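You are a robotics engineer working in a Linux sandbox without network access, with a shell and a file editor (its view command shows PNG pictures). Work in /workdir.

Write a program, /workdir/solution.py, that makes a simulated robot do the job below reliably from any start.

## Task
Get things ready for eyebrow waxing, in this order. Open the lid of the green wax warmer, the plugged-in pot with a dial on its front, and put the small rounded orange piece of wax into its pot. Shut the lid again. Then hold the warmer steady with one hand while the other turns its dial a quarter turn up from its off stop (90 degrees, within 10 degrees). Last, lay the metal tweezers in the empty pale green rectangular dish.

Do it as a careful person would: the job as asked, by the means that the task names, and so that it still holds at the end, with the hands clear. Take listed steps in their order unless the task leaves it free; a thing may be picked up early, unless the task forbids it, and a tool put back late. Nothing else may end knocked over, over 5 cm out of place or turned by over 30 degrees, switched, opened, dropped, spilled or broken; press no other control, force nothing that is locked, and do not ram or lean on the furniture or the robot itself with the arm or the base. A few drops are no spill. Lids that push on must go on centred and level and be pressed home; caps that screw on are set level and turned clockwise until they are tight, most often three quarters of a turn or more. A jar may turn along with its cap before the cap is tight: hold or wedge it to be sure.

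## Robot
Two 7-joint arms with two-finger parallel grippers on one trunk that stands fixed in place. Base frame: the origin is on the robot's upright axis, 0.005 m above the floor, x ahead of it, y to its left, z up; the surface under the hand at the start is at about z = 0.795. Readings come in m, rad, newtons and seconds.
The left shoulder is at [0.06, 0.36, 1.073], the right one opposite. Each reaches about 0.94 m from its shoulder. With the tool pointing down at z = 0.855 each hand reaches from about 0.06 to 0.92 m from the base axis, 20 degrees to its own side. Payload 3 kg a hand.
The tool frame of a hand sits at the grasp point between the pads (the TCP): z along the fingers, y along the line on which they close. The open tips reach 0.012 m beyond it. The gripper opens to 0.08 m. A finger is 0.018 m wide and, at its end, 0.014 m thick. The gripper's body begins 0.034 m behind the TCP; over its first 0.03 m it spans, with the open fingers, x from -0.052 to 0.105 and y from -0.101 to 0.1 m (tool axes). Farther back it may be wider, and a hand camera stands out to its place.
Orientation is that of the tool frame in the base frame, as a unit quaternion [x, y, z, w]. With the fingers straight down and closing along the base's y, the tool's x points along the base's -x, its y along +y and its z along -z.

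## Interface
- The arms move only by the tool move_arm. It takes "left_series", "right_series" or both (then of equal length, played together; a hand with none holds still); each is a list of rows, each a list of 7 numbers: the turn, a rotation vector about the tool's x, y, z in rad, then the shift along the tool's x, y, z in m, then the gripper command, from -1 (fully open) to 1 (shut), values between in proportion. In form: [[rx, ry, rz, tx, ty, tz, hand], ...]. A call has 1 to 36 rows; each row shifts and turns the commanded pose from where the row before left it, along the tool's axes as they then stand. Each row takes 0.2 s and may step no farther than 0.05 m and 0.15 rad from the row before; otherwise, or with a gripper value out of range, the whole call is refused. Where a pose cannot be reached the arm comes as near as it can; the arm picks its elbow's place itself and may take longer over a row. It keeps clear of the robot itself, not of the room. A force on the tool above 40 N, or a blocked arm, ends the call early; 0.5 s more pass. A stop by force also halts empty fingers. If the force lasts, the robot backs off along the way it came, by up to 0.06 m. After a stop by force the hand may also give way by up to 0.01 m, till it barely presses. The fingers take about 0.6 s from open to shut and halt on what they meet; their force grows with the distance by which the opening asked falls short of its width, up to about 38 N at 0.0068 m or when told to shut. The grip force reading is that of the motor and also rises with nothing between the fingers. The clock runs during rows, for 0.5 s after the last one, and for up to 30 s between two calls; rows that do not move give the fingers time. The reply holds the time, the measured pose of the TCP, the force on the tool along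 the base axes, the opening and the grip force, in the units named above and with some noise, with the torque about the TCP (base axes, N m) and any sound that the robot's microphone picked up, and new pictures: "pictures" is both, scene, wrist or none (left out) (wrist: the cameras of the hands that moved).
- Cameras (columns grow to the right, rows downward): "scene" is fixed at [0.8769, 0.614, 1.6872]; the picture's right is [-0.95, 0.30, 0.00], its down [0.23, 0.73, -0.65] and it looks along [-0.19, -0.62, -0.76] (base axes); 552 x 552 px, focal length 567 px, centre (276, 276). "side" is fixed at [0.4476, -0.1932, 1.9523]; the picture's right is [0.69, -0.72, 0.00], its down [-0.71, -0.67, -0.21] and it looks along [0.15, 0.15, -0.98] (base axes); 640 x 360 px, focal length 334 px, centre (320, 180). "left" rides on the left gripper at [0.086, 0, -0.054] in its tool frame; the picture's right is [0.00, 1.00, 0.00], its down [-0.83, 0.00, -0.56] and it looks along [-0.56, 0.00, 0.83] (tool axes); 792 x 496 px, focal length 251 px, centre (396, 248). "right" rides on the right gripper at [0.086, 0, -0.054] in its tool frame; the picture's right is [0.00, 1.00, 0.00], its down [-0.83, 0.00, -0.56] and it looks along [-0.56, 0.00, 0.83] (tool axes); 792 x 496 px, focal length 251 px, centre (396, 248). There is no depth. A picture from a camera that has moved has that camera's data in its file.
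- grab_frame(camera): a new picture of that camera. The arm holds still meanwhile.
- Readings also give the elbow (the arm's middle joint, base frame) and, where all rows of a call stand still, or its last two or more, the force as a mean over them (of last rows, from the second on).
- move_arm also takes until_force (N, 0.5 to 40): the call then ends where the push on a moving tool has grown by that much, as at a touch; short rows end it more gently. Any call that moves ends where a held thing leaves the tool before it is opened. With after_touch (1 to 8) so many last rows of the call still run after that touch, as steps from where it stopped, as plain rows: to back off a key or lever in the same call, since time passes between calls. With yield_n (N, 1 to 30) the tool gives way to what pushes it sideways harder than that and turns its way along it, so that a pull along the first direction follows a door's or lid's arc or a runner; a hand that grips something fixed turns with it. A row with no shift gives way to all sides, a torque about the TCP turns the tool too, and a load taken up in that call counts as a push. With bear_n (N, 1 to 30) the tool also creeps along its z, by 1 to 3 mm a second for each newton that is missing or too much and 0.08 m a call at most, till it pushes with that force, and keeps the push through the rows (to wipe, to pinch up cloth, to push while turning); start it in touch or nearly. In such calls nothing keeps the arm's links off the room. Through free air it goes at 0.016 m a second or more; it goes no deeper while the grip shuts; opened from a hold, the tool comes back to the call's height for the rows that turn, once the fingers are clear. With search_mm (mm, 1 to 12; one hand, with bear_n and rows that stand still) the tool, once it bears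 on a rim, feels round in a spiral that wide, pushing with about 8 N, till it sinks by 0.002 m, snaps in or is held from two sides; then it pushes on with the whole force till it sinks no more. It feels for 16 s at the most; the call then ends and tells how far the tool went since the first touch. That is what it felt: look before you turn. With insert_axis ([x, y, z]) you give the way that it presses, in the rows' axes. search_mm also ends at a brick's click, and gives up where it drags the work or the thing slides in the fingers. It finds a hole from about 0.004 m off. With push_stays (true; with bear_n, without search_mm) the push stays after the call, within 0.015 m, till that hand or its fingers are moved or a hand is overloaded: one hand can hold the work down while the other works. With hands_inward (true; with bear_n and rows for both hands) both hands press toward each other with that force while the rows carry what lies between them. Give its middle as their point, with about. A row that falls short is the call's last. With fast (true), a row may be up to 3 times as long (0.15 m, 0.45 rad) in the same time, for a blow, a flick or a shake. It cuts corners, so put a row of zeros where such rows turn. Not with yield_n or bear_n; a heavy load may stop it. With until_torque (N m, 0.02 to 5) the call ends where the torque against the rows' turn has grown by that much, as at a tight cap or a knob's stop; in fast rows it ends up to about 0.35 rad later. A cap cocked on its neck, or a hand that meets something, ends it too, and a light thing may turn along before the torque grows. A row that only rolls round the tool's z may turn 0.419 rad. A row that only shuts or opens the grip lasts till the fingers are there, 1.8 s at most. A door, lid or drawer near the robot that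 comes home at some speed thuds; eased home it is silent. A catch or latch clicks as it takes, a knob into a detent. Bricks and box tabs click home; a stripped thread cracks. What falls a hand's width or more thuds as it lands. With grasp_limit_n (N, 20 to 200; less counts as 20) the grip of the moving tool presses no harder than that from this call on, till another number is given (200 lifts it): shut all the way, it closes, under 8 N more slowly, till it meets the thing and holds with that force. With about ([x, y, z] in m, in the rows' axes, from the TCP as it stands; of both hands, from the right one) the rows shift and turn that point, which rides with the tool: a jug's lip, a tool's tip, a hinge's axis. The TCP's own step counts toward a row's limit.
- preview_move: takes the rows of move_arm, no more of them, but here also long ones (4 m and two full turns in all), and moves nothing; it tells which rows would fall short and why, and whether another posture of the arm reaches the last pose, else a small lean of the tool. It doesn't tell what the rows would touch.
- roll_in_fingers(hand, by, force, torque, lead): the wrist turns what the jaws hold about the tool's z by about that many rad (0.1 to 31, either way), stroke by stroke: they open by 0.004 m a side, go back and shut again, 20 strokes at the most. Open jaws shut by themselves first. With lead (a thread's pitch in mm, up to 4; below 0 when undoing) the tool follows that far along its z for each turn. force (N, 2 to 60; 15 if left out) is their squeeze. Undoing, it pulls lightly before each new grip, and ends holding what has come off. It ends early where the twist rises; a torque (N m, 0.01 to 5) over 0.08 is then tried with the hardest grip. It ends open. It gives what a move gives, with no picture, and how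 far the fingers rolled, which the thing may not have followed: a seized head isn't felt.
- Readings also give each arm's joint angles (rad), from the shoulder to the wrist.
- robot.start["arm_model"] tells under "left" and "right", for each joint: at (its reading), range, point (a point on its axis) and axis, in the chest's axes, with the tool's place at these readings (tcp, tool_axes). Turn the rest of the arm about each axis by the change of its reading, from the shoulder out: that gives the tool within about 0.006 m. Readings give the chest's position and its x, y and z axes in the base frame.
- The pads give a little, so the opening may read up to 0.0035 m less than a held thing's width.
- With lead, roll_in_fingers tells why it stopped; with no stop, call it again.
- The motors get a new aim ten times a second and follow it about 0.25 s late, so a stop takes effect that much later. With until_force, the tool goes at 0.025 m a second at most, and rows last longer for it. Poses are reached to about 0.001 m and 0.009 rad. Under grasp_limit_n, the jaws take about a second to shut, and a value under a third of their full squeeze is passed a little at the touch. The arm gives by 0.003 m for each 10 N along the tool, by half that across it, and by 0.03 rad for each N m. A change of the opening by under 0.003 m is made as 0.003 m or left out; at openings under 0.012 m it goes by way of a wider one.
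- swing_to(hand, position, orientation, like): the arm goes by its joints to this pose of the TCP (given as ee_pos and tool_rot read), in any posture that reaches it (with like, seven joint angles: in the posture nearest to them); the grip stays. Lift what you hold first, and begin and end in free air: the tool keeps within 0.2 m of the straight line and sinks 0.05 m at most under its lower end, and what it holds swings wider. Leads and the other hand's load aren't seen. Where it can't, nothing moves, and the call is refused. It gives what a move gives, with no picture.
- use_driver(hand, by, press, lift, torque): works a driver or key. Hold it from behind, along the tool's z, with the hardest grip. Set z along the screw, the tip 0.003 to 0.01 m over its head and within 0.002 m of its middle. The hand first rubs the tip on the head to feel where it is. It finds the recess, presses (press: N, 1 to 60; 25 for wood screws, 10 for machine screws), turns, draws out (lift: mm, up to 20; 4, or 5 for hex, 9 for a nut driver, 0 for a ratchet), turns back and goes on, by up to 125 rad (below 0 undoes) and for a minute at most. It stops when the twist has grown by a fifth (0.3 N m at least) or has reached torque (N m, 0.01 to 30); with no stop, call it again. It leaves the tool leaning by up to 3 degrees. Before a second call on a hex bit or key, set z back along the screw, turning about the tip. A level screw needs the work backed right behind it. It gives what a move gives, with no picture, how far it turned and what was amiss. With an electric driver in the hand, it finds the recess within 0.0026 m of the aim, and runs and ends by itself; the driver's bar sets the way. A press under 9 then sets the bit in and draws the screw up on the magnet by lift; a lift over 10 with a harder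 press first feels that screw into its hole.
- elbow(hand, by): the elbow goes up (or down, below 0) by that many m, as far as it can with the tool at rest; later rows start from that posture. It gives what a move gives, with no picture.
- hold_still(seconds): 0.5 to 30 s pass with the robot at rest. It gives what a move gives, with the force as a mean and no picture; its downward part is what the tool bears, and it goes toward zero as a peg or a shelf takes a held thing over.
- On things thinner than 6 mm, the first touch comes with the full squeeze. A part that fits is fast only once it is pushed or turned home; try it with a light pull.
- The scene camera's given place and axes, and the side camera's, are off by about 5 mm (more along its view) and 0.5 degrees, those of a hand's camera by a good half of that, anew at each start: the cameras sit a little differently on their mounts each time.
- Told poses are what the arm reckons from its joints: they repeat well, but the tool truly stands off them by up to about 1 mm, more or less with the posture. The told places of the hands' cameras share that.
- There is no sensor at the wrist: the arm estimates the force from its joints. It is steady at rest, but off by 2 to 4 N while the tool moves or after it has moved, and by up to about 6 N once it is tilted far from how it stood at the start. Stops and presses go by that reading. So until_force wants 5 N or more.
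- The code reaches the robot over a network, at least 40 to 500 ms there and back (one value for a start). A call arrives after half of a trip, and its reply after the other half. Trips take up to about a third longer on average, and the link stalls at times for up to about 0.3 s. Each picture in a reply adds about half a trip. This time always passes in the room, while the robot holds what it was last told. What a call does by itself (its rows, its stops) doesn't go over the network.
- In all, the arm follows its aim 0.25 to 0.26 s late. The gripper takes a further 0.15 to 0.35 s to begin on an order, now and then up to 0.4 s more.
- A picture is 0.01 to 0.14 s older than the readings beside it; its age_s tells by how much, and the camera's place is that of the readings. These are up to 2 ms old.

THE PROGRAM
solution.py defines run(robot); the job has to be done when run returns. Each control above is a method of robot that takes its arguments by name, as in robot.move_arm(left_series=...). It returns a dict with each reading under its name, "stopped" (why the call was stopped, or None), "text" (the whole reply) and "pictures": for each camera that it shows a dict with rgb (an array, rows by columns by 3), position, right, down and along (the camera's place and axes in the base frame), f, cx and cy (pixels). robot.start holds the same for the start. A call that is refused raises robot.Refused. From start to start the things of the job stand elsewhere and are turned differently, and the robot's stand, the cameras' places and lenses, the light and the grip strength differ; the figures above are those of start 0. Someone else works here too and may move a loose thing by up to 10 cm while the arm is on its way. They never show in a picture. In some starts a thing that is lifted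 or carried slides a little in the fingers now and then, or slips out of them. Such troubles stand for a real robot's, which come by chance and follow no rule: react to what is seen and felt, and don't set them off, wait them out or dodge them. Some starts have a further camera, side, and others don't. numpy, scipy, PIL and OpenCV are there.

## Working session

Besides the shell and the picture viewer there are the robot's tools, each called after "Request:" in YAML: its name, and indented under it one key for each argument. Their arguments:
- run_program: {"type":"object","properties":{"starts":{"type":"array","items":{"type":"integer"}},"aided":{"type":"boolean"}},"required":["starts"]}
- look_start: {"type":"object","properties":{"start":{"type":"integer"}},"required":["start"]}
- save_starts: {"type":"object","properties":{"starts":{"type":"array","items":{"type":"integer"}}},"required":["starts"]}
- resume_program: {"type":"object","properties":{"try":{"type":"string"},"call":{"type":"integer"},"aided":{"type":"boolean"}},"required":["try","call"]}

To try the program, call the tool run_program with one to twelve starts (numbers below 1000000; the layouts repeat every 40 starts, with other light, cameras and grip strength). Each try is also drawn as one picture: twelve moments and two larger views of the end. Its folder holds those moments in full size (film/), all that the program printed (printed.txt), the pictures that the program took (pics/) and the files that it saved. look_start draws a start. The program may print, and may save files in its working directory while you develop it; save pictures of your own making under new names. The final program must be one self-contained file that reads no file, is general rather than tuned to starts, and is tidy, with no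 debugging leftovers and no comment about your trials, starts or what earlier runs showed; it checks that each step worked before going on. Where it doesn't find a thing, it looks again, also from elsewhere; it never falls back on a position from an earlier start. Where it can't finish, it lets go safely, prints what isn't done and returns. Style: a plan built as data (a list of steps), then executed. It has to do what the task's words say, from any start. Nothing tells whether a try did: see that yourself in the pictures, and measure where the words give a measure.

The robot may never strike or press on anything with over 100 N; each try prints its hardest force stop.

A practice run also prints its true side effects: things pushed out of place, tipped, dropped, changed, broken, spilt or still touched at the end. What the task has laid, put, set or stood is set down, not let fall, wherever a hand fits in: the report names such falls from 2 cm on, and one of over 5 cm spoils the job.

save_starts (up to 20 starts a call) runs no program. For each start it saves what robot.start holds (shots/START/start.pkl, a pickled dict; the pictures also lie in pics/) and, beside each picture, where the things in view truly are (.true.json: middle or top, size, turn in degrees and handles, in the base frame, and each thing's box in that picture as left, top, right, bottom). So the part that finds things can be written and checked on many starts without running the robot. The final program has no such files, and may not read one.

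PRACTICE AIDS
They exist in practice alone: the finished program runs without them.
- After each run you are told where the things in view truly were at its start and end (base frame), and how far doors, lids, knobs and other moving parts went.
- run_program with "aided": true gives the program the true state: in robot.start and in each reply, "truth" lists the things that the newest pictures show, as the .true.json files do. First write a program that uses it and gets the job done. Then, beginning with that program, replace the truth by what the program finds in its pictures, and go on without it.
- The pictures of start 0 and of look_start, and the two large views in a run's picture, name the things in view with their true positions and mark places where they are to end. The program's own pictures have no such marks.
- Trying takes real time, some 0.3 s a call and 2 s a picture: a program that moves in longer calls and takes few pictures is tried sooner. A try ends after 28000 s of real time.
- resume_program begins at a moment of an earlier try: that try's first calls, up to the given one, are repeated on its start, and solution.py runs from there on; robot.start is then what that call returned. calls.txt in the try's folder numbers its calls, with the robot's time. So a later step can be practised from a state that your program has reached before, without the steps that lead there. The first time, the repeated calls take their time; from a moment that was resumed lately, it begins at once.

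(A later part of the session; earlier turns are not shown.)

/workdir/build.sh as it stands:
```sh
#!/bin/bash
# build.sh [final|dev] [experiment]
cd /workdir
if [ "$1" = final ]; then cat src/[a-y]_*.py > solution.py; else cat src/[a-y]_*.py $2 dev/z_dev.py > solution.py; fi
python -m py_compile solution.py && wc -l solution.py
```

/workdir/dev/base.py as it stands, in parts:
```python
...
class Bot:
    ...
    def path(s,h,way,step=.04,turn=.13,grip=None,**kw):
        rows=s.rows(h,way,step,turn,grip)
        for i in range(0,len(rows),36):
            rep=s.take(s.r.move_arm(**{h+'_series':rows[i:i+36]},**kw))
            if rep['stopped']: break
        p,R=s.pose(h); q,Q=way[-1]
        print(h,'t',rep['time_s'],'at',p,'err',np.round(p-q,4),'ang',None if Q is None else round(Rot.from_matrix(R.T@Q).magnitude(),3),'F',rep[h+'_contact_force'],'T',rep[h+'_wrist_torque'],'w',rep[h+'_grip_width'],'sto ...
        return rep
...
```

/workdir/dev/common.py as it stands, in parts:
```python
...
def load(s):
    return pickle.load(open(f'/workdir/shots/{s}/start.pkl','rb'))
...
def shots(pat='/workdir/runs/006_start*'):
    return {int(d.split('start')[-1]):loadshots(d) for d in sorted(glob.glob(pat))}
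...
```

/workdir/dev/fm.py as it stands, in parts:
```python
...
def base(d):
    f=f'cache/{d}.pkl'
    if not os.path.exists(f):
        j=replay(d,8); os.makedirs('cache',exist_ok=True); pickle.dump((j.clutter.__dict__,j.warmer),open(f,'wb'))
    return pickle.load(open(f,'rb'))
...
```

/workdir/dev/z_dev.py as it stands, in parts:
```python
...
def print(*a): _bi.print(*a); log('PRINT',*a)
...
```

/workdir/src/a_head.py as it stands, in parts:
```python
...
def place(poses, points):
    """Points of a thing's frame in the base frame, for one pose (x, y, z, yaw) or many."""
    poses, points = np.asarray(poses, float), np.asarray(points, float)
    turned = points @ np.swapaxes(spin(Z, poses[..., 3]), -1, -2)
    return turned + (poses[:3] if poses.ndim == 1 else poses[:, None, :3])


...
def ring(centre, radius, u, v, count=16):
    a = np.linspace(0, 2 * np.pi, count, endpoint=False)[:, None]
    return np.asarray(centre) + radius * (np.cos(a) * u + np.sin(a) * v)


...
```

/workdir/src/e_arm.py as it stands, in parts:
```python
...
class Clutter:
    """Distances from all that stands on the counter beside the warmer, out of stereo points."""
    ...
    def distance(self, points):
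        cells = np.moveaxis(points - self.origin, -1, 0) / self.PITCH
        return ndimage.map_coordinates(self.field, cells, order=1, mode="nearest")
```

Request:
run_program:
  starts: [38,6,12]
  aided: true

```text
start 38: the program ran to its end; ended at 367 s after 185 calls; force stops 0; side effects: none; picture: runs/028_start38/film.png
truly, at the start (base frame, m): wax warmer lid middle [0.853, -0.12, 0.935], turned to 14.1 degrees (shut 0.0, open 100.0); wax block middle [0.562, -0.031, 0.818], turned -177.0 degrees; wax warmer middle [0.846, -0.119, 0.858], turned -97.0 degrees; wax warmer dial middle [0.762, -0.099, 0.85], turned to 0.0 degrees (shut 0.0, open 140.0); tweezers middle [0.46, -0.136, 0.812], turned 92.0 degrees; wax dish middle [0.361, -0.377, 0.818], turned 94.0 degrees; dabber dish middle [0.61, -0.221, 0.899], slid to -0.0 (shut 0.0, open 0.004); makeup mirror head middle [0.84, -0.36, 1.041], turned to 0.0 degrees (shut 0.0, open 40.0); gel pot lid middle [0.597, -0.33, 0.836], turned -97.0 degrees; polish remover dabber middle [0.61, -0.221, 0.851], turned -97.0 degrees; first false fingernail middle [0.589, -0.398, 0.829], turned -97.0 degrees; second false fingernail middle [0.587, -0.414, 0.829], turned -97.0 degrees; third false fingernail middle [0.585, -0.43, 0.829], turned -97.0 degrees; gel polish pot middle [0.597, -0.33, 0.82], turned -97.0 degrees; fourth false fingernail middle [0.583, -0.446, 0.829], turned -97.0 degrees; fifth false fingernail middle [0.581, -0.461, 0.829], turned -97.0 degrees
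truly, at the end (base frame, m): wax warmer lid middle [0.848, -0.119, 0.918], turned to -0.0 degrees (shut 0.0, open 100.0); wax block middle [43.891, 12.309, -99.982], turned 176.0 degrees; wax warmer middle [0.845, -0.118, 0.858], turned -96.0 degrees; wax warmer dial middle [0.761, -0.099, 0.85], turned to 93.0 degrees (shut 0.0, open 140.0); tweezers middle [0.361, -0.381, 0.816], turned 6.0 degrees; wax dish middle [0.361, -0.377, 0.818], turned 94.0 degrees; fifth false fingernail middle [0.581, -0.461, 0.829], turned -97.0 degrees; fourth false fingernail middle [0.583, -0.446, 0.829], turned -97.0 degrees; third false fingernail middle [0.585, -0.43, 0.829], turned -97.0 degrees; second false fingernail middle [0.587, -0.414, 0.829], turned -97.0 degrees; first false fingernail middle [0.589, -0.398, 0.829], turned -97.0 degrees; press-on nail stand middle [0.585, -0.43, 0.818], turned -97.0 degrees; gel pot lid middle [0.597, -0.33, 0.836], turned -97.0 degrees; dabber dish middle [0.61, -0.221, 0.899], slid to -0.0 (shut 0.0, open 0.004); fifth false fingernail middle [0.631, -0.468, 0.829], turned -97.0 degrees; fourth false fingernail middle [0.633, -0.452, 0.829], turned -97.0 degrees
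truly, parts that move: wax warmer lid turns from 0 (shut) to 100 (open) degrees: 14.1 at the start, -0 to 92.8 on the way, -0 at the end; wax warmer dial turns from 0 (shut) to 140 (open) degrees: 0 at the start, 0 to 93 on the way, 93 at the end; dabber dish slides from 0 (shut) to 4 (open) mm: -0 at the start, -0 to -0 on the way, -0 at the end; makeup mirror head turns from 0 (shut) to 40 (open) degrees: 0 at the start, 0 to 0 on the way, 0 at the end; roller set lid turns from 0 (shut) to 92 (open) degrees: -0 at the start, -0 to -0 on the way, -0 at the end; roller set switch turns from -11 (shut) to 11 (open) degrees: -11 at the start, -11 to -11 on the way, -11 at the end; mirror light button slides from 0 (shut) to 2 (open) mm: -0 at the start, -0 to -0 on the way, -0 at the end; sanitizer start button slides from 0 (shut) to 2 (open) mm: -0 at the start, -0 to -0 on the way, -0 at the end
open the warmer's lid: no arm gets there with room to spare
Done.

start 6: the program ran to its end; ended at 387 s after 170 calls; force stops 0; side effects: none; picture: runs/028_start6/film.png
truly, at the start (base frame, m): wax warmer lid middle [0.79, -0.129, 0.92], turned to 11.0 degrees (shut 0.0, open 100.0); wax block middle [0.349, 0.134, 0.807], turned -154.0 degrees; wax warmer middle [0.785, -0.128, 0.847], turned -96.0 degrees; wax warmer dial middle [0.701, -0.109, 0.839], turned to 0.0 degrees (shut 0.0, open 140.0); tweezers middle [0.333, 0.042, 0.801], turned -140.0 degrees; wax dish middle [0.318, -0.473, 0.807], turned -94.0 degrees; makeup mirror head middle [0.782, -0.369, 1.03], turned to 0.0 degrees (shut 0.0, open 40.0); dabber dish middle [0.55, -0.233, 0.888], slid to -0.0 (shut 0.0, open 0.004); roller set lid middle [0.819, 0.16, 0.888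], turned to -0.0 degrees (shut 0.0, open 92.0); hot roller middle [0.612, 0.116, 0.829], turned -96.0 degrees; hot roller middle [0.663, 0.151, 0.829], turned -96.0 degrees; hot roller middle [0.621, 0.196, 0.829], turned -96.0 degrees; roller set switch middle [0.735, 0.099, 0.819], turned to -11.0 degrees (shut -11.0, open 11.0); gel pot lid middle [0.538, -0.342, 0.825], turned -96.0 degrees; polish remover dabber middle [0.55, -0.233, 0.84], turned -96.0 degrees; hot roller middle [0.672, 0.23, 0.829], turned -96.0 degrees
truly, at the end (base frame, m): wax warmer lid middle [0.778, -0.128, 0.907], turned to -0.0 degrees (shut 0.0, open 100.0); wax block middle [43.695, 12.758, -99.993], turned -161.0 degrees; wax warmer middle [0.776, -0.127, 0.847], turned -95.0 degrees; wax warmer dial middle [0.691, -0.109, 0.839], turned to 90.1 degrees (shut 0.0, open 140.0); tweezers middle [0.318, -0.477, 0.805], turned 5.0 degrees; wax dish middle [0.319, -0.472, 0.807], turned -95.0 degrees; fifth false fingernail middle [0.523, -0.473, 0.818], turned -96.0 degrees; fourth false fingernail middle [0.525, -0.458, 0.818], turned -96.0 degrees; third false fingernail middle [0.527, -0.442, 0.818], turned -96.0 degrees; second false fingernail middle [0.529, -0.426, 0.818], turned -96.0 degrees; first false fingernail middle [0.531, -0.41, 0.818], turned -96.0 degrees; dabber dish middle [0.55, -0.233, 0.888], slid to -0.0 (shut 0.0, open 0.004); press-on nail stand middle [0.527, -0.442, 0.807], turned -96.0 degrees; gel pot lid middle [0.538, -0.342, 0.825], turned -96.0 degrees; fifth false fingernail middle [0.573, -0.479, 0.818], turned -96.0 degrees; fourth false fingernail middle [0.575, -0.463, 0.818], turned -96.0 degrees
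truly, parts that move: wax warmer lid turns from 0 (shut) to 100 (open) degrees: 11 at the start, -0 to 89.8 on the way, -0 at the end; wax warmer dial turns from 0 (shut) to 140 (open) degrees: 0 at the start, 0 to 90.1 on the way, 90.1 at the end; makeup mirror head turns from 0 (shut) to 40 (open) degrees: 0 at the start, 0 to 0 on the way, 0 at the end; dabber dish slides from 0 (shut) to 4 (open) mm: -0 at the start, -0 to -0 on the way, -0 at the end; roller set lid turns from 0 (shut) to 92 (open) degrees: -0 at the start, -0 to -0 on the way, -0 at the end; roller set switch turns from -11 (shut) to 11 (open) degrees: -11 at the start, -11 to -11 on the way, -11 at the end; sanitizer start button slides from 0 (shut) to 2 (open) mm: -0 at the start, -0 to -0 on the way, -0 at the end; mirror light button slides from 0 (shut) to 2 (open) mm: -0 at the start, -0 to -0 on the way, -0 at the end
Done.

start 12: the program ran to its end; ended at 366 s after 168 calls; force stops 0; side effects: none; picture: runs/028_start12/film.png
truly, at the start (base frame, m): wax warmer lid middle [0.806, 0.02, 0.902], turned to -0.0 degrees (shut 0.0, open 100.0); wax block middle [0.403, 0.177, 0.802], turned 119.0 degrees; wax warmer middle [0.803, 0.019, 0.842], turned -86.0 degrees; wax warmer dial middle [0.716, 0.023, 0.834], turned to 0.0 degrees (shut 0.0, open 140.0); tweezers middle [0.489, 0.092, 0.796], turned 42.0 degrees; wax dish middle [0.452, -0.049, 0.802], turned 163.0 degrees; makeup mirror head middle [0.843, -0.218, 1.025], turned to 0.0 degrees (shut 0.0, open 40.0); dabber dish middle [0.591, -0.125, 0.883], slid to -0.0 (shut 0.0, open 0.004); polish remover dabber middle [0.591, -0.125, 0.835], turned -86.0 degrees; gel pot lid middle [0.598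, -0.235, 0.82], turned -86.0 degrees; gel polish pot middle [0.598, -0.235, 0.804], turned -86.0 degrees; nail gel brush middle [0.655, -0.191, 0.798], turned 9.0 degrees; first false fingernail middle [0.603, -0.303, 0.813], turned -86.0 degrees; first false fingernail middle [0.653, -0.3, 0.813], turned -86.0 degrees; second false fingernail middle [0.604, -0.319, 0.813], turned -86.0 degrees; second false fingernail middle [0.654, -0.316, 0.813], turned -86.0 degrees
truly, at the end (base frame, m): wax warmer lid middle [0.804, 0.018, 0.902], turned to -0.0 degrees (shut 0.0, open 100.0); wax block middle [40.732, 20.341, -99.998], turned 122.0 degrees; wax warmer middle [0.802, 0.018, 0.842], turned -86.0 degrees; wax warmer dial middle [0.715, 0.021, 0.834], turned to 90.5 degrees (shut 0.0, open 140.0); tweezers middle [0.452, -0.05, 0.8], turned 74.0 degrees; wax dish middle [0.452, -0.049, 0.802], turned 164.0 degrees; spare toothbrush head middle [0.541, 0.458, 0.831], turned -86.0 degrees; hot roller middle [0.584, 0.309, 0.824], turned -86.0 degrees; fifth false fingernail middle [0.607, -0.367, 0.813], turned -86.0 degrees; fourth false fingernail middle [0.606, -0.351, 0.813], turned -86.0 degrees; hot roller middle [0.628, 0.352, 0.824], turned -86.0 degrees; pacifier middle [0.538, 0.643, 0.816], turned -86.0 degrees; third false fingernail middle [0.605, -0.335, 0.813], turned -86.0 degrees; second false fingernail middle [0.604, -0.319, 0.813], turned -86.0 degrees; first false fingernail middle [0.603, -0.303, 0.813], turned -86.0 degrees; press-on nail stand middle [0.605, -0.335, 0.802], turned -86.0 degrees
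truly, parts that move: wax warmer lid turns from 0 (shut) to 100 (open) degrees: -0 at the start, -0 to 93.7 on the way, -0 at the end; wax warmer dial turns from 0 (shut) to 140 (open) degrees: 0 at the start, 0 to 90.5 on the way, 90.5 at the end; makeup mirror head turns from 0 (shut) to 40 (open) degrees: 0 at the start, 0 to 0 on the way, 0 at the end; dabber dish slides from 0 (shut) to 4 (open) mm: -0 at the start, -0 to -0 on the way, -0 at the end; roller set switch turns from -11 (shut) to 11 (open) degrees: -11 at the start, -11 to -11 on the way, -11 at the end; mirror light button slides from 0 (shut) to 2 (open) mm: -0 at the start, -0 to -0 on the way, -0 at the end; roller set lid turns from 0 (shut) to 92 (open) degrees: -0 at the start, -0 to -0 on the way, -0 at the end; nail care drawer slides from 0 (shut) to 425 (open) mm: 0 at the start, 0 to 0 on the way, 0 at the end
Done.
```

```bash
cd /workdir && ./build.sh final && md5sum solution.py && awk 'length>120' solution.py | wc -l && grep -n "open(\|pickle\|truth\|print(" solution.py; grep -n "  # \|^ *# [A-Za-z]" solution.py | cut -c1-150; cp solution.py dev/final_v1.py
```

```text
1308 solution.py
27d133e333df061b7f5a33b57cc42803  solution.py
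0
1295:            print(f"{step.name}: {trouble}")
1306:            print("Not done: " + "; ".join(left.name for left in PLAN[number:]))
1308:    print("Done.")
20:# The robot: full opening, fingertips beyond the TCP, grip in N, and a pad as its camera sees it.
27:# Balls round the robot: (x, y, z, radius) in tool axes; (toward elbow, inward, radius) from the wrist.
40:# The warmer, in its own frame: origin under its axis, x toward its back, z up.
51:# The loose things. The tweezers are widest this far from their middle, toward their tips.
56:# Looking: places of a hand (ahead, to its own side, over the counter), and the least fit that counts.
62:# Handling.
63:CLEAR, AT_BODY, AT_LID = range(3)  # what of the warmer the fingers are meant to touch
596:        # Smooth tops show no marks, so the appliances in the warmer's row count as tall and deep.
827:    # ------------------------------------------------------------ looking
924:    # ------------------------------------------------------------ taking and setting down
978:    # ------------------------------------------------------------ lid
1002:        # A flattened arc bears down on the light warmer instead of lifting it.
1052:    # ------------------------------------------------------------ wax
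1110:    # ------------------------------------------------------------ dial
1213:    # ------------------------------------------------------------ tweezers
```

Request:
run_program:
  starts: [2,7,8,10,19,21,34]

```text
start 2: the simulator could not run this start; take another

start 7: the simulator could not run this start; take another

start 8: the simulator could not run this start; take another

start 10: the simulator could not run this start; take another

start 19: the simulator could not run this start; take another

start 21: the simulator could not run this start; take another

start 34: the simulator could not run this start; take another
```

Request:
run_program:
  starts: [42,47,48,50,59,61,74]

```text
start 42: the simulator could not run this start; take another

start 47: the program ran to its end; ended at 374 s after 154 calls; force stops 0; side effects: none; picture: runs/030_start47/film.png
truly, at the start (base frame, m): wax warmer lid middle [0.849, -0.076, 0.925], turned to 15.7 degrees (shut 0.0, open 100.0); wax block middle [0.488, 0.224, 0.807], turned 105.0 degrees; wax warmer middle [0.842, -0.076, 0.847], turned -91.0 degrees; wax warmer dial middle [0.756, -0.064, 0.839], turned to 0.0 degrees (shut 0.0, open 140.0); tweezers middle [0.368, 0.08, 0.801], turned 89.0 degrees; wax dish middle [0.474, -0.386, 0.807], turned 148.0 degrees; makeup mirror head middle [0.86, -0.316, 1.03], turned to 0.0 degrees (shut 0.0, open 40.0); dabber dish middle [0.617, -0.2, 0.888], slid to -0.0 (shut 0.0, open 0.004); hot roller middle [0.651, 0.233, 0.829], turned -91.0 degrees; gel pot lid middle [0.615, -0.31, 0.825], turned -91.0 degrees; hot roller middle [0.649, 0.153, 0.829], turned -91.0 degrees; polish remover dabber middle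 [0.617, -0.2, 0.839], turned -91.0 degrees; hot roller middle [0.697, 0.192, 0.829], turned -91.0 degrees; hot roller middle [0.699, 0.272, 0.829], turned -91.0 degrees; spare toothbrush head middle [0.621, 0.355, 0.836], turned -91.0 degrees; roller set lid middle [0.852, 0.214, 0.888], turned to -0.0 degrees (shut 0.0, open 92.0)
truly, at the end (base frame, m): wax warmer lid middle [0.849, -0.074, 0.906], turned to -0.0 degrees (shut 0.0, open 100.0); wax block middle [42.487, 16.448, -99.993], turned 105.0 degrees; wax warmer middle [0.846, -0.074, 0.847], turned -91.0 degrees; wax warmer dial middle [0.76, -0.063, 0.839], turned to 91.2 degrees (shut 0.0, open 140.0); tweezers middle [0.471, -0.383, 0.805], turned 57.0 degrees; wax dish middle [0.474, -0.386, 0.807], turned 148.0 degrees; fan timer dial middle [0.193, -0.782, 1.193], turned to 0.0 degrees (shut 0.0, open 270.0); spare toothbrush head middle [0.622, 0.385, 0.836], turned -91.0 degrees; fifth false fingernail middle [0.611, -0.442, 0.817], turned -91.0 degrees; fourth false fingernail middle [0.612, -0.426, 0.817], turned -91.0 degrees; third false fingernail middle [0.612, -0.41, 0.817], turned -91.0 degrees; spare toothbrush head middle [0.621, 0.355, 0.836], turned -91.0 degrees; second false fingernail middle [0.613, -0.394, 0.817], turned -91.0 degrees; first false fingernail middle [0.613, -0.378, 0.817], turned -91.0 degrees; press-on nail stand middle [0.612, -0.41, 0.807], turned -91.0 degrees; gel pot lid middle [0.615, -0.31, 0.825], turned -91.0 degrees
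truly, parts that move: wax warmer lid turns from 0 (shut) to 100 (open) degrees: 15.7 at the start, -0 to 92.9 on the way, -0 at the end; wax warmer dial turns from 0 (shut) to 140 (open) degrees: 0 at the start, 0 to 91.2 on the way, 91.2 at the end; makeup mirror head turns from 0 (shut) to 40 (open) degrees: 0 at the start, 0 to 0 on the way, 0 at the end; dabber dish slides from 0 (shut) to 4 (open) mm: -0 at the start, -0 to -0 on the way, -0 at the end; roller set lid turns from 0 (shut) to 92 (open) degrees: -0 at the start, -0 to -0 on the way, -0 at the end; mirror light button slides from 0 (shut) to 2 (open) mm: -0 at the start, -0 to -0 on the way, -0 at the end; roller set switch turns from -11 (shut) to 11 (open) degrees: -11 at the start, -11 to -11 on the way, -11 at the end; nail care drawer slides from 0 (shut) to 425 (open) mm: 0 at the start, 0 to 0 on the way, 0 at the end
Done.

start 48: the program ran to its end; ended at 322 s after 148 calls; force stops 0; side effects: none; picture: runs/030_start48/film.png
truly, at the start (base frame, m): wax warmer lid middle [0.826, 0.073, 0.921], turned to 8.8 degrees (shut 0.0, open 100.0); wax block middle [0.648, 0.152, 0.811], turned 94.0 degrees; wax warmer middle [0.822, 0.072, 0.851], turned -84.0 degrees; wax warmer dial middle [0.735, 0.074, 0.843], turned to 0.0 degrees (shut 0.0, open 140.0); tweezers middle [0.535, 0.0, 0.805], turned 177.0 degrees; wax dish middle [0.427, -0.292, 0.811], turned -108.0 degrees; dabber dish middle [0.614, -0.079, 0.892], slid to -0.0 (shut 0.0, open 0.004); makeup mirror head middle [0.869, -0.164, 1.034], turned to 0.0 degrees (shut 0.0, open 40.0); gel pot lid middle [0.625, -0.188, 0.828], turned -84.0 degrees; polish remover dabber middle [0.614, -0.079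, 0.843], turned -84.0 degrees; first false fingernail middle [0.632, -0.256, 0.821], turned -84.0 degrees; second false fingernail middle [0.634, -0.272, 0.821], turned -84.0 degrees; gel polish pot middle [0.625, -0.188, 0.813], turned -84.0 degrees; third false fingernail middle [0.635, -0.288, 0.821], turned -84.0 degrees; fourth false fingernail middle [0.637, -0.304, 0.821], turned -84.0 degrees; first false fingernail middle [0.682, -0.251, 0.821], turned -84.0 degrees
truly, at the end (base frame, m): wax warmer lid middle [0.824, 0.072, 0.91], turned to -0.0 degrees (shut 0.0, open 100.0); wax block middle [40.081, 21.66, -99.989], turned 104.0 degrees; wax warmer middle [0.821, 0.071, 0.851], turned -82.0 degrees; wax warmer dial middle [0.734, 0.069, 0.843], turned to 87.7 degrees (shut 0.0, open 140.0); tweezers middle [0.426, -0.292, 0.809], turned 163.0 degrees; wax dish middle [0.427, -0.292, 0.811], turned -108.0 degrees; fan timer dial middle [0.265, -0.71, 1.197], turned to 0.0 degrees (shut 0.0, open 270.0); spare toothbrush head middle [0.549, 0.472, 0.84], turned -84.0 degrees; spare toothbrush head middle [0.546, 0.502, 0.84], turned -84.0 degrees; hot roller middle [0.594, 0.355, 0.833], turned -84.0 degrees; hot roller middle [0.637, 0.4, 0.833], turned -84.0 degrees; hot roller middle [0.602, 0.276, 0.833], turned -84.0 degrees
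truly, parts that move: wax warmer lid turns from 0 (shut) to 100 (open) degrees: 8.8 at the start, -0 to 91.9 on the way, -0 at the end; wax warmer dial turns from 0 (shut) to 140 (open) degrees: 0 at the start, 0 to 87.7 on the way, 87.7 at the end; dabber dish slides from 0 (shut) to 4 (open) mm: -0 at the start, -0 to -0 on the way, -0 at the end; makeup mirror head turns from 0 (shut) to 40 (open) degrees: 0 at the start, 0 to 0 on the way, 0 at the end; fan timer dial turns from 0 (shut) to 270 (open) degrees: 0 at the start, 0 to 0 on the way, 0 at the end; roller set switch turns from -11 (shut) to 11 (open) degrees: -11 at the start, -11 to -11 on the way, -11 at the end; roller set lid turns from 0 (shut) to 92 (open) degrees: -0 at the start, -0 to -0 on the way, -0 at the end; mirror light button slides from 0 (shut) to 2 (open) mm: -0 at the start, -0 to -0 on the way, -0 at the end
Done.

start 50: the program ran to its end; ended at 299 s after 156 calls; force stops 0; side effects: none; picture: runs/030_start50/film.png
truly, at the start (base frame, m): wax warmer lid middle [0.878, -0.071, 0.913], turned to 8.5 degrees (shut 0.0, open 100.0); wax block middle [0.613, -0.015, 0.803], turned -167.0 degrees; wax warmer middle [0.874, -0.07, 0.843], turned -96.0 degrees; wax warmer dial middle [0.79, -0.051, 0.835], turned to 0.0 degrees (shut 0.0, open 140.0); tweezers middle [0.531, 0.062, 0.797], turned 29.0 degrees; wax dish middle [0.492, -0.166, 0.803], turned 67.0 degrees; dabber dish middle [0.639, -0.175, 0.884], slid to -0.0 (shut 0.0, open 0.004); polish remover dabber middle [0.639, -0.175, 0.836], turned -96.0 degrees; gel pot lid middle [0.627, -0.284, 0.821], turned -96.0 degrees; makeup mirror head middle [0.87, -0.311, 1.026], turned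 to 0.0 degrees (shut 0.0, open 40.0); hot roller middle [0.702, 0.175, 0.825], turned -96.0 degrees; first false fingernail middle [0.619, -0.351, 0.814], turned -96.0 degrees; gel polish pot middle [0.627, -0.284, 0.805], turned -96.0 degrees; second false fingernail middle [0.617, -0.367, 0.814], turned -96.0 degrees; hot roller middle [0.711, 0.254, 0.825], turned -96.0 degrees; third false fingernail middle [0.615, -0.383, 0.814], turned -96.0 degrees
truly, at the end (base frame, m): wax warmer lid middle [0.879, -0.067, 0.903], turned to -0.0 degrees (shut 0.0, open 100.0); wax block middle [43.81, 12.73, -99.997], turned 177.0 degrees; wax warmer middle [0.876, -0.067, 0.843], turned -95.0 degrees; wax warmer dial middle [0.791, -0.049, 0.835], turned to 90.2 degrees (shut 0.0, open 140.0); tweezers middle [0.493, -0.16, 0.801], turned 157.0 degrees; wax dish middle [0.493, -0.167, 0.803], turned 67.0 degrees; fan timer dial middle [0.165, -0.717, 1.189], turned to 0.0 degrees (shut 0.0, open 270.0); fifth false fingernail middle [0.612, -0.415, 0.814], turned -96.0 degrees; fourth false fingernail middle [0.614, -0.399, 0.814], turned -96.0 degrees; third false fingernail middle [0.615, -0.383, 0.814], turned -96.0 degrees; second false fingernail middle [0.617, -0.367, 0.814], turned -96.0 degrees; first false fingernail middle [0.619, -0.351, 0.814], turned -96.0 degrees; press-on nail stand middle [0.615, -0.383, 0.803], turned -96.0 degrees
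truly, parts that move: wax warmer lid turns from 0 (shut) to 100 (open) degrees: 8.5 at the start, -0 to 92.9 on the way, -0 at the end; wax warmer dial turns from 0 (shut) to 140 (open) degrees: 0 at the start, 0 to 90.2 on the way, 90.2 at the end; dabber dish slides from 0 (shut) to 4 (open) mm: -0 at the start, -0 to -0 on the way, -0 at the end; makeup mirror head turns from 0 (shut) to 40 (open) degrees: 0 at the start, 0 to 0 on the way, 0 at the end; mirror light button slides from 0 (shut) to 2 (open) mm: -0 at the start, -0 to -0 on the way, -0 at the end; roller set switch turns from -11 (shut) to 11 (open) degrees: -11 at the start, -11 to -11 on the way, -11 at the end; roller set lid turns from 0 (shut) to 92 (open) degrees: -0 at the start, -0 to -0 on the way, -0 at the end; nail care drawer slides from 0 (shut) to 425 (open) mm: 0 at the start, 0 to 0 on the way, 0 at the end
Done.

start 59: the program ran to its end; ended at 298 s after 151 calls; force stops 0; side effects: none; picture: runs/030_start59/film.png
truly, at the start (base frame, m): wax warmer lid middle [0.837, 0.032, 0.915], turned to -0.0 degrees (shut 0.0, open 100.0); wax block middle [0.412, 0.14, 0.816], turned 76.0 degrees; wax warmer middle [0.834, 0.032, 0.856], turned -89.0 degrees; wax warmer dial middle [0.748, 0.04, 0.848], turned to 0.0 degrees (shut 0.0, open 140.0); tweezers middle [0.384, -0.007, 0.81], turned 5.0 degrees; wax dish middle [0.493, -0.01, 0.816], turned 5.0 degrees; makeup mirror head middle [0.863, -0.207, 1.039], turned to 0.0 degrees (shut 0.0, open 40.0); dabber dish middle [0.616, -0.104, 0.897], slid to -0.0 (shut 0.0, open 0.004); gel pot lid middle [0.619, -0.214, 0.833], turned -89.0 degrees; first false fingernail middle [0.62, -0.282, 0.826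], turned -89.0 degrees; second false fingernail middle [0.621, -0.298, 0.826], turned -89.0 degrees; third false fingernail middle [0.621, -0.314, 0.826], turned -89.0 degrees; fourth false fingernail middle [0.622, -0.33, 0.826], turned -89.0 degrees; fifth false fingernail middle [0.622, -0.346, 0.826], turned -89.0 degrees; polish remover dabber middle [0.616, -0.104, 0.848], turned -89.0 degrees; first false fingernail middle [0.67, -0.28, 0.826], turned -89.0 degrees
truly, at the end (base frame, m): wax warmer lid middle [0.831, 0.032, 0.915], turned to -0.0 degrees (shut 0.0, open 100.0); wax block middle [41.589, 18.642, -99.984], turned 67.0 degrees; wax warmer middle [0.828, 0.032, 0.856], turned -87.0 degrees; wax warmer dial middle [0.742, 0.038, 0.848], turned to 92.0 degrees (shut 0.0, open 140.0); tweezers middle [0.493, -0.01, 0.814], turned 95.0 degrees; wax dish middle [0.493, -0.01, 0.816], turned 5.0 degrees; fan timer dial middle [0.221, -0.707, 1.202], turned to 0.0 degrees (shut 0.0, open 270.0); spare toothbrush head middle [0.592, 0.451, 0.845], turned -89.0 degrees; spare toothbrush head middle [0.591, 0.481, 0.845], turned -89.0 degrees; hot roller middle [0.628, 0.331, 0.838], turned -89.0 degrees; fifth false fingernail middle [0.622, -0.346, 0.826], turned -89.0 degrees; fourth false fingernail middle [0.622, -0.33, 0.826], turned -89.0 degrees
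truly, parts that move: wax warmer lid turns from 0 (shut) to 100 (open) degrees: -0 at the start, -0 to 92.7 on the way, -0 at the end; wax warmer dial turns from 0 (shut) to 140 (open) degrees: 0 at the start, 0 to 92 on the way, 92 at the end; makeup mirror head turns from 0 (shut) to 40 (open) degrees: 0 at the start, 0 to 0 on the way, 0 at the end; dabber dish slides from 0 (shut) to 4 (open) mm: -0 at the start, -0 to -0 on the way, -0 at the end; mirror light button slides from 0 (shut) to 2 (open) mm: -0 at the start, -0 to -0 on the way, -0 at the end; roller set switch turns from -11 (shut) to 11 (open) degrees: -11 at the start, -11 to -11 on the way, -11 at the end; roller set lid turns from 0 (shut) to 92 (open) degrees: -0 at the start, -0 to -0 on the way, -0 at the end; fan timer dial turns from 0 (shut) to 270 (open) degrees: 0 at the start, 0 to 0 on the way, 0 at the end
Done.

start 61: the program ran to its end; ended at 295 s after 154 calls; force stops 0; side effects: none; picture: runs/030_start61/film.png
truly, at the start (base frame, m): wax warmer lid middle [0.802, 0.001, 0.924], turned to 9.0 degrees (shut 0.0, open 100.0); wax block middle [0.399, 0.383, 0.814], turned -38.0 degrees; wax warmer middle [0.797, 0.001, 0.854], turned -93.0 degrees; wax warmer dial middle [0.712, 0.015, 0.846], turned to 0.0 degrees (shut 0.0, open 140.0); tweezers middle [0.51, 0.013, 0.808], turned -176.0 degrees; wax dish middle [0.421, -0.34, 0.814], turned 16.0 degrees; hot roller middle [0.61, 0.234, 0.836], turned -93.0 degrees; hot roller middle [0.614, 0.314, 0.836], turned -93.0 degrees; hot roller middle [0.659, 0.272, 0.836], turned -93.0 degrees; makeup mirror head middle [0.809, -0.24, 1.037], turned to 0.0 degrees (shut 0.0, open 40.0); hot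 roller middle [0.663, 0.352, 0.836], turned -93.0 degrees; dabber dish middle [0.57, -0.118, 0.895], slid to -0.0 (shut 0.0, open 0.004); spare toothbrush head middle [0.587, 0.437, 0.843], turned -93.0 degrees; spare toothbrush head middle [0.589, 0.467, 0.843], turned -93.0 degrees; roller set lid middle [0.814, 0.29, 0.896], turned to -0.0 degrees (shut 0.0, open 92.0); roller set switch middle [0.734, 0.224, 0.826], turned to -11.0 degrees (shut -11.0, open 11.0)
truly, at the end (base frame, m): wax warmer lid middle [0.799, 0.0, 0.914], turned to -0.0 degrees (shut 0.0, open 100.0); wax block middle [42.827, 15.521, -99.986], turned -67.0 degrees; wax warmer middle [0.796, 0.0, 0.854], turned -92.0 degrees; wax warmer dial middle [0.71, 0.013, 0.846], turned to 92.0 degrees (shut 0.0, open 140.0); tweezers middle [0.422, -0.34, 0.812], turned -72.0 degrees; wax dish middle [0.421, -0.34, 0.814], turned 16.0 degrees; fan timer dial middle [0.131, -0.69, 1.2], turned to 0.0 degrees (shut 0.0, open 270.0); spare toothbrush head middle [0.587, 0.437, 0.843], turned -93.0 degrees; spare toothbrush head middle [0.589, 0.467, 0.843], turned -93.0 degrees; fifth false fingernail middle [0.558, -0.36, 0.825], turned -93.0 degrees; fourth false fingernail middle [0.559, -0.344, 0.825], turned -93.0 degrees; third false fingernail middle [0.56, -0.328, 0.825], turned -93.0 degrees; second false fingernail middle [0.56, -0.312, 0.825], turned -93.0 degrees; press-on nail stand middle [0.56, -0.328, 0.814], turned -93.0 degrees; first false fingernail middle [0.561, -0.296, 0.825], turned -93.0 degrees; fifth false fingernail middle [0.608, -0.362, 0.825], turned -93.0 degrees
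truly, parts that move: wax warmer lid turns from 0 (shut) to 100 (open) degrees: 9 at the start, 0 to 92.6 on the way, -0 at the end; wax warmer dial turns from 0 (shut) to 140 (open) degrees: 0 at the start, 0 to 92 on the way, 92 at the end; makeup mirror head turns from 0 (shut) to 40 (open) degrees: 0 at the start, 0 to 0 on the way, 0 at the end; dabber dish slides from 0 (shut) to 4 (open) mm: -0 at the start, -0 to -0 on the way, -0 at the end; roller set lid turns from 0 (shut) to 92 (open) degrees: -0 at the start, -0 to -0 on the way, -0 at the end; roller set switch turns from -11 (shut) to 11 (open) degrees: -11 at the start, -11 to -11 on the way, -11 at the end; mirror light button slides from 0 (shut) to 2 (open) mm: -0 at the start, -0 to -0 on the way, -0 at the end; fan timer dial turns from 0 (shut) to 270 (open) degrees: 0 at the start, 0 to 0 on the way, 0 at the end
Done.

start 74: the program ran to its end; ended at 309 s after 154 calls; force stops 0; side effects: remover pump was pushed out of place; picture: runs/030_start74/film.png
truly, at the start (base frame, m): wax warmer lid middle [0.809, 0.026, 0.921], turned to 9.0 degrees (shut 0.0, open 100.0); wax block middle [0.515, 0.014, 0.81], turned 80.0 degrees; wax warmer middle [0.804, 0.025, 0.85], turned -85.0 degrees; wax warmer dial middle [0.718, 0.027, 0.842], turned to 0.0 degrees (shut 0.0, open 140.0); tweezers middle [0.533, -0.059, 0.804], turned -72.0 degrees; wax dish middle [0.477, -0.392, 0.81], turned -64.0 degrees; roller set lid middle [0.78, 0.314, 0.892], turned to -0.0 degrees (shut 0.0, open 92.0); hot roller middle [0.629, 0.274, 0.832], turned -85.0 degrees; hot roller middle [0.578, 0.309, 0.832], turned -85.0 degrees; hot roller middle [0.621, 0.353, 0.832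], turned -85.0 degrees; hot roller middle [0.586, 0.23, 0.832], turned -85.0 degrees; roller set switch middle [0.709, 0.237, 0.822], turned to -11.0 degrees (shut -11.0, open 11.0); spare toothbrush head middle [0.534, 0.427, 0.839], turned -85.0 degrees; dabber dish middle [0.596, -0.125, 0.891], slid to -0.0 (shut 0.0, open 0.004); hot roller set middle [0.781, 0.314, 0.824], turned -85.0 degrees; spare toothbrush head middle [0.531, 0.456, 0.839], turned -85.0 degrees
truly, at the end (base frame, m): wax warmer lid middle [0.801, 0.022, 0.91], turned to -0.0 degrees (shut 0.0, open 100.0); wax block middle [40.199, 21.365, -99.99], turned 71.0 degrees; wax warmer middle [0.799, 0.022, 0.85], turned -84.0 degrees; wax warmer dial middle [0.712, 0.023, 0.842], turned to 92.6 degrees (shut 0.0, open 140.0); tweezers middle [0.48, -0.394, 0.808], turned -150.0 degrees; wax dish middle [0.479, -0.392, 0.81], turned -65.0 degrees; fan timer dial middle [0.243, -0.753, 1.196], turned to 0.0 degrees (shut 0.0, open 270.0); spare toothbrush head middle [0.531, 0.456, 0.839], turned -85.0 degrees; spare toothbrush head middle [0.534, 0.427, 0.839], turned -85.0 degrees; hot roller middle [0.578, 0.309, 0.832], turned -85.0 degrees; pacifier middle [0.524, 0.642, 0.824], turned -85.0 degrees; hot roller middle [0.621, 0.353, 0.832], turned -85.0 degrees; fifth false fingernail middle [0.618, -0.366, 0.821], turned -85.0 degrees; fourth false fingernail middle [0.617, -0.35, 0.821], turned -85.0 degrees; eyelash curler middle [0.6, 0.523, 0.804], turned 13.0 degrees; third false fingernail middle [0.615, -0.334, 0.821], turned -85.0 degrees
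truly, parts that move: wax warmer lid turns from 0 (shut) to 100 (open) degrees: 9 at the start, 0 to 92.9 on the way, -0 at the end; wax warmer dial turns from 0 (shut) to 140 (open) degrees: 0 at the start, 0 to 92.6 on the way, 92.6 at the end; roller set lid turns from 0 (shut) to 92 (open) degrees: -0 at the start, -0 to -0 on the way, -0 at the end; roller set switch turns from -11 (shut) to 11 (open) degrees: -11 at the start, -11 to -11 on the way, -11 at the end; dabber dish slides from 0 (shut) to 4 (open) mm: -0 at the start, -0 to -0 on the way, -0 at the end; makeup mirror head turns from 0 (shut) to 40 (open) degrees: 0 at the start, 0 to 0 on the way, 0 at the end; fan timer dial turns from 0 (shut) to 270 (open) degrees: 0 at the start, 0 to 0 on the way, 0 at the end; mirror light button slides from 0 (shut) to 2 (open) mm: -0 at the start, -0 to -0 on the way, -0 at the end
shut the lid: it found no way there; nothing moved
Done.
```

```bash
cd /workdir; cut -c1-110 runs/030_start74/calls.txt | sed -n '60,80p'; ls runs/030_start74/film runs/030_start74/pics | head -60 | tr '\n' ' '; grep -l "remover pump" shots/*/pics/*.true.json | head
```

```text
60 110.1 s move_arm
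61 112.1 s move_arm
62 113.4 s swing_to
63 113.7 s grab_frame
64 116.8 s swing_to
65 117.0 s grab_frame
66 119.4 s move_arm
67 121.6 s swing_to
68 123.7 s swing_to
69 125.1 s swing_to
70 127.8 s move_arm
71 130.0 s move_arm
72 136.3 s move_arm
73 141.0 s move_arm
74 142.1 s move_arm
75 143.5 s move_arm
76 144.7 s move_arm
77 146.1 s move_arm
78 147.9 s hold_still
79 150.2 s swing_to
80 150.3 s grab_frame
runs/030_start74/film: 00_0s.png 01_23s.png 02_40s.png 03_63s.png 04_80s.png 05_98s.png 06_119s.png 07_143s.png 08_194s.png 09_229s.png 10_276s.png 11_309s.png  runs/030_start74/pics: 000_left.json 000_left.png 000_right.json 000_right.png 000_scene.json 000_scene.png 000_side.json 000_side.png 002_left.json 002_left.png 004_left.json 004_left.png 006_left.json 006_left.png 009_right.json 009_right.png 011_right.json 011_right.png 013_right.json 013_right.png 017_left.json 017_left.png 020_left.json 020_left.png 034_left.json 034_left.png 049_left.json 049_left.png 053_left.json 053_left.png 055_right.json 055_right.png 059_left.json 059_left.png 063_left.json 063_left.png 071_left.json 071_left.png 080_left.json 080_left.png 082_left.json 082_left.png 102_left.json 102_left.png 105_left.json 
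```

View /workdir/runs/030_start74/film.png

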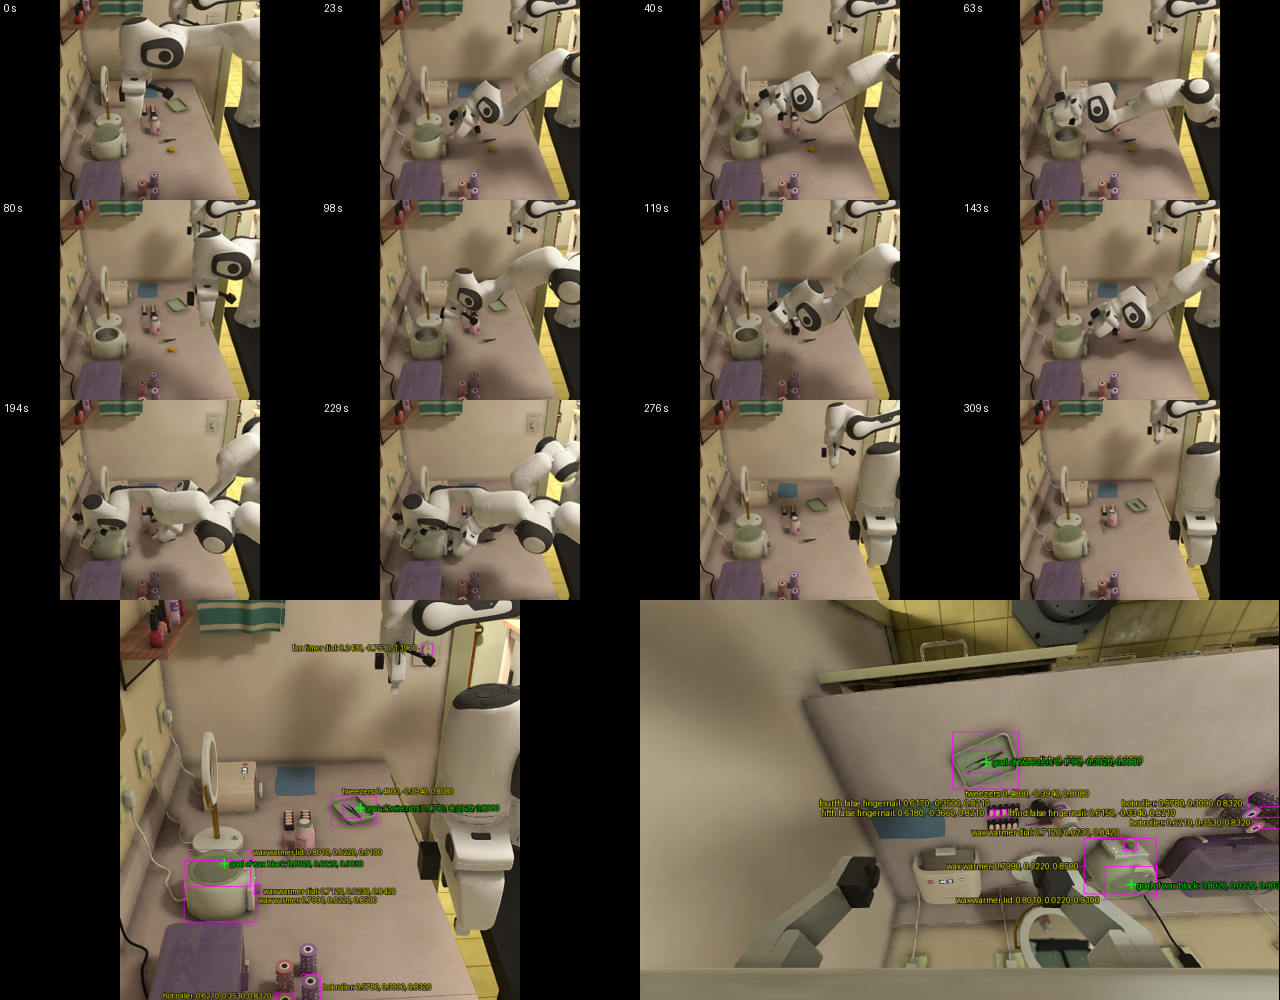

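```bash
cd /workdir && tail -26 runs/030_start74/calls.txt | tr '\n' ';'; ls runs/030_start74/pics | tail -14 | grep png| tr '\n' ' '; cd dev; python - <<'E'
import glob,cv2,numpy as np,json
fs=sorted(glob.glob('../runs/030_start74/pics/1*.png'))[-5:-1]
for f in fs:
    d=json.load(open(f[:-4]+'.json')); print(f[-13:],{k:np.round(v,3).tolist() for k,v in d.items() if k in('position','right','along')} or list(d))
ims=[cv2.imread(f) for f in fs]
cv2.imwrite('m.jpg',np.vstack([np.hstack(ims[:2]),np.hstack(ims[2:])]))
E
```

```text
128 263.5 s grab_frame;129 266.4 s swing_to;130 266.6 s grab_frame;131 268.3 s move_arm;132 270.0 s swing_to;133 270.2 s grab_frame;134 275.6 s swing_to;135 278.0 s swing_to;136 278.1 s grab_frame;137 279.6 s move_arm;138 281.7 s move_arm;139 283.7 s move_arm;140 283.9 s grab_frame;141 285.1 s move_arm;142 288.6 s move_arm;143 290.4 s move_arm;144 291.9 s move_arm;145 293.8 s swing_to;146 294.0 s grab_frame;147 296.7 s move_arm;148 300.2 s move_arm;149 301.3 s move_arm;150 303.7 s move_arm;151 305.2 s move_arm;152 305.4 s grab_frame;153 308.8 s swing_to;158_left.png 160_left.png 163_right.png 167_right.png 171_right.png 178_right.png 184_right.png 163_right.png {'position': [0.335, -0.222, 1.195], 'right': [-0.001, 1.0, -0.004], 'along': [0.562, -0.002, -0.827]}
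167_right.png {'position': [0.43, -0.075, 0.997], 'right': [-0.097, 0.995, -0.003], 'along': [0.56, 0.053, -0.827]}
171_right.png {'position': [0.429, -0.078, 0.891], 'right': [-0.124, 0.992, 0.0], 'along': [0.552, 0.07, -0.831]}
178_right.png {'position': [0.429, -0.301, 1.002], 'right': [0.899, 0.439, -0.001], 'along': [0.246, -0.505, -0.828]}
```

View /workdir/dev/m.jpg

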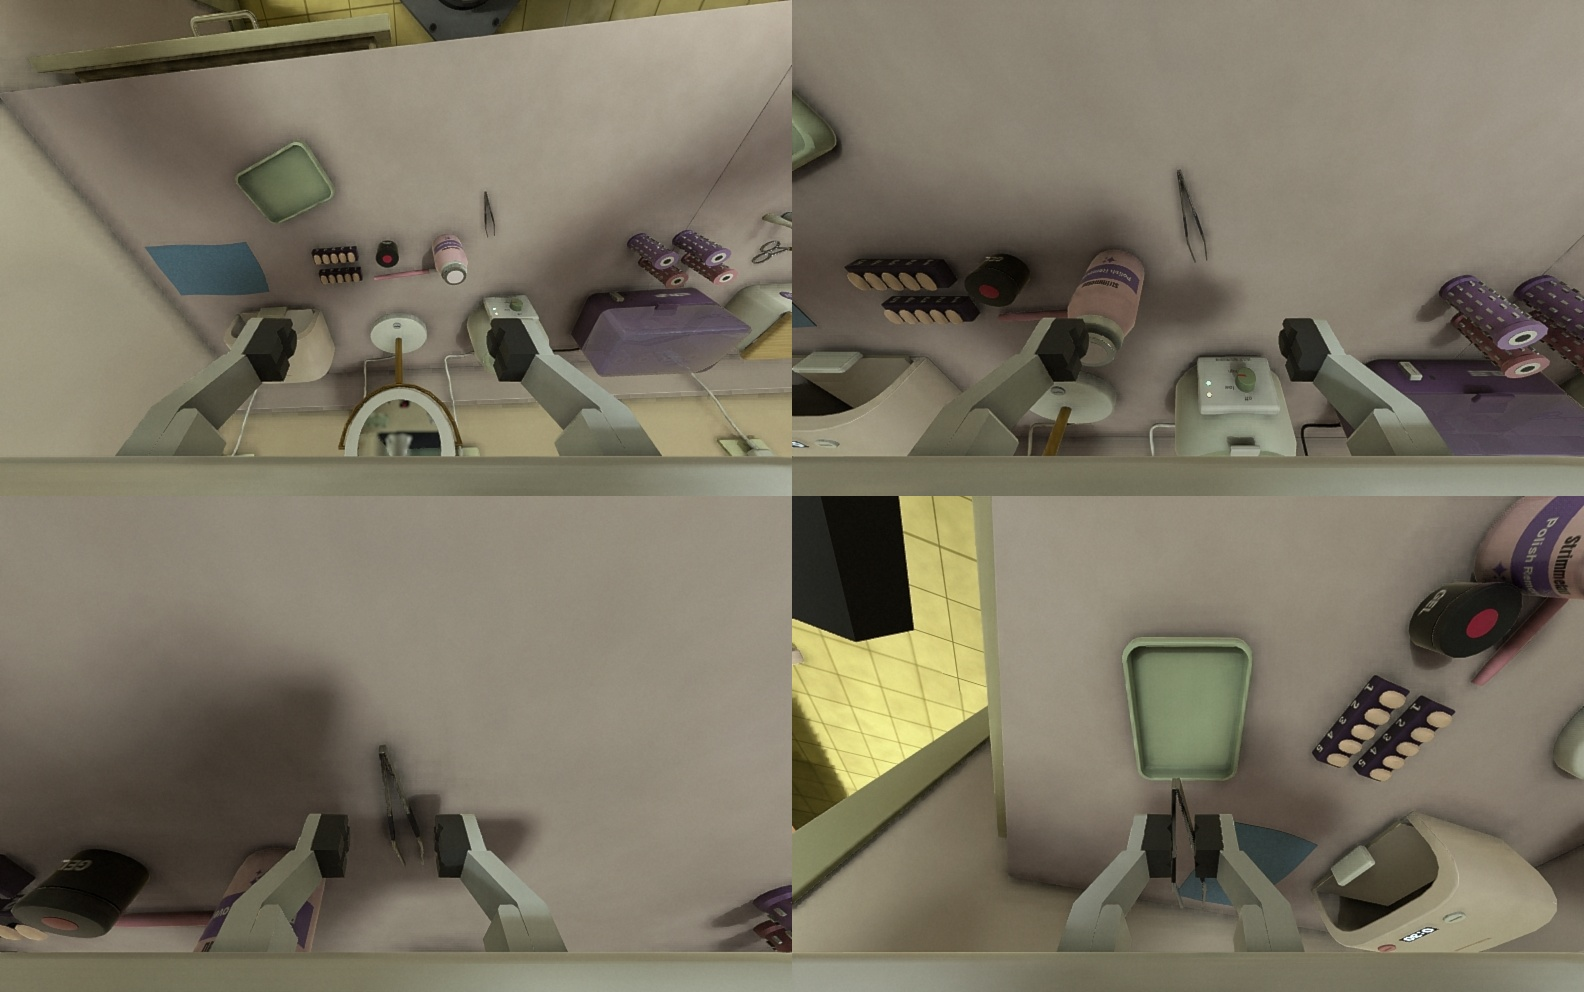

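```bash
cd /workdir/dev && cat > cm.py <<'E'
from fm import *
import glob
for f in sorted(glob.glob('cache/0[12]*.pkl')):
    d=os.path.basename(f)[:-4]
    if d.startswith('026'): continue
    cl,W=base(d); C=Clutter.__new__(Clutter); C.__dict__=cl
    sh=pickle.load(open(f'../runs/{d}/shots.pkl','rb')); T=sh[-1]['truth']
    t=T['dabber dish']; c=np.array([*t['centre'][:2],W[2]])
    P=[ring(c+z*Z,r,X,Y) for r,z in((.017,.093),(.027,.065),(.027,.03))]
    ro=[place(W,[x,y,0]) for x,y in ((-.199,.225),(-.199,.305),(-.152,.265),(-.152,.345))]
    R=np.vstack([ring(p+.062*Z,.016,X,Y) for p in ro])
    print(d[4:],[int(1000*C.distance(p).max()) for p in P],int(1000*C.distance(R).max()),end=' | ')
print({k:T['polish remover dabber'][k] for k in T['polish remover dabber'] if k in('size','centre')} if 'polish remover dabber' in T else '', T['hot roller']['size'])
E
python cm.py
```

```text
start100 [3, 2, 0] 4 | start108 [1, 1, 0] 0 | start13 [0, 4, 1] 3 | start9 [3, 3, 0] 45 | start104 [4, 1, 1] 5 | start119 [1, 0, -5] 5 | start15 [4, 1, -1] 2 | start25 [1, 0, -1] 0 | start118 [0, 0, 0] 3 | start26 [3, 0, 0] 1 | start27 [4, -1, -1] 6 | start29 [2, -2, -3] 2 | start30 [0, 0, -3] 0 | start31 [2, 1, 1] 3 | start103 [-2, 2, 0] 0 | start106 [2, 2, 0] 3 | start17 [4, 0, -2] 5 | {'centre': [0.641, -0.183, 0.835], 'size': [0.054, 0.054, 0.083]} [0.035, 0.033, 0.062]
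```

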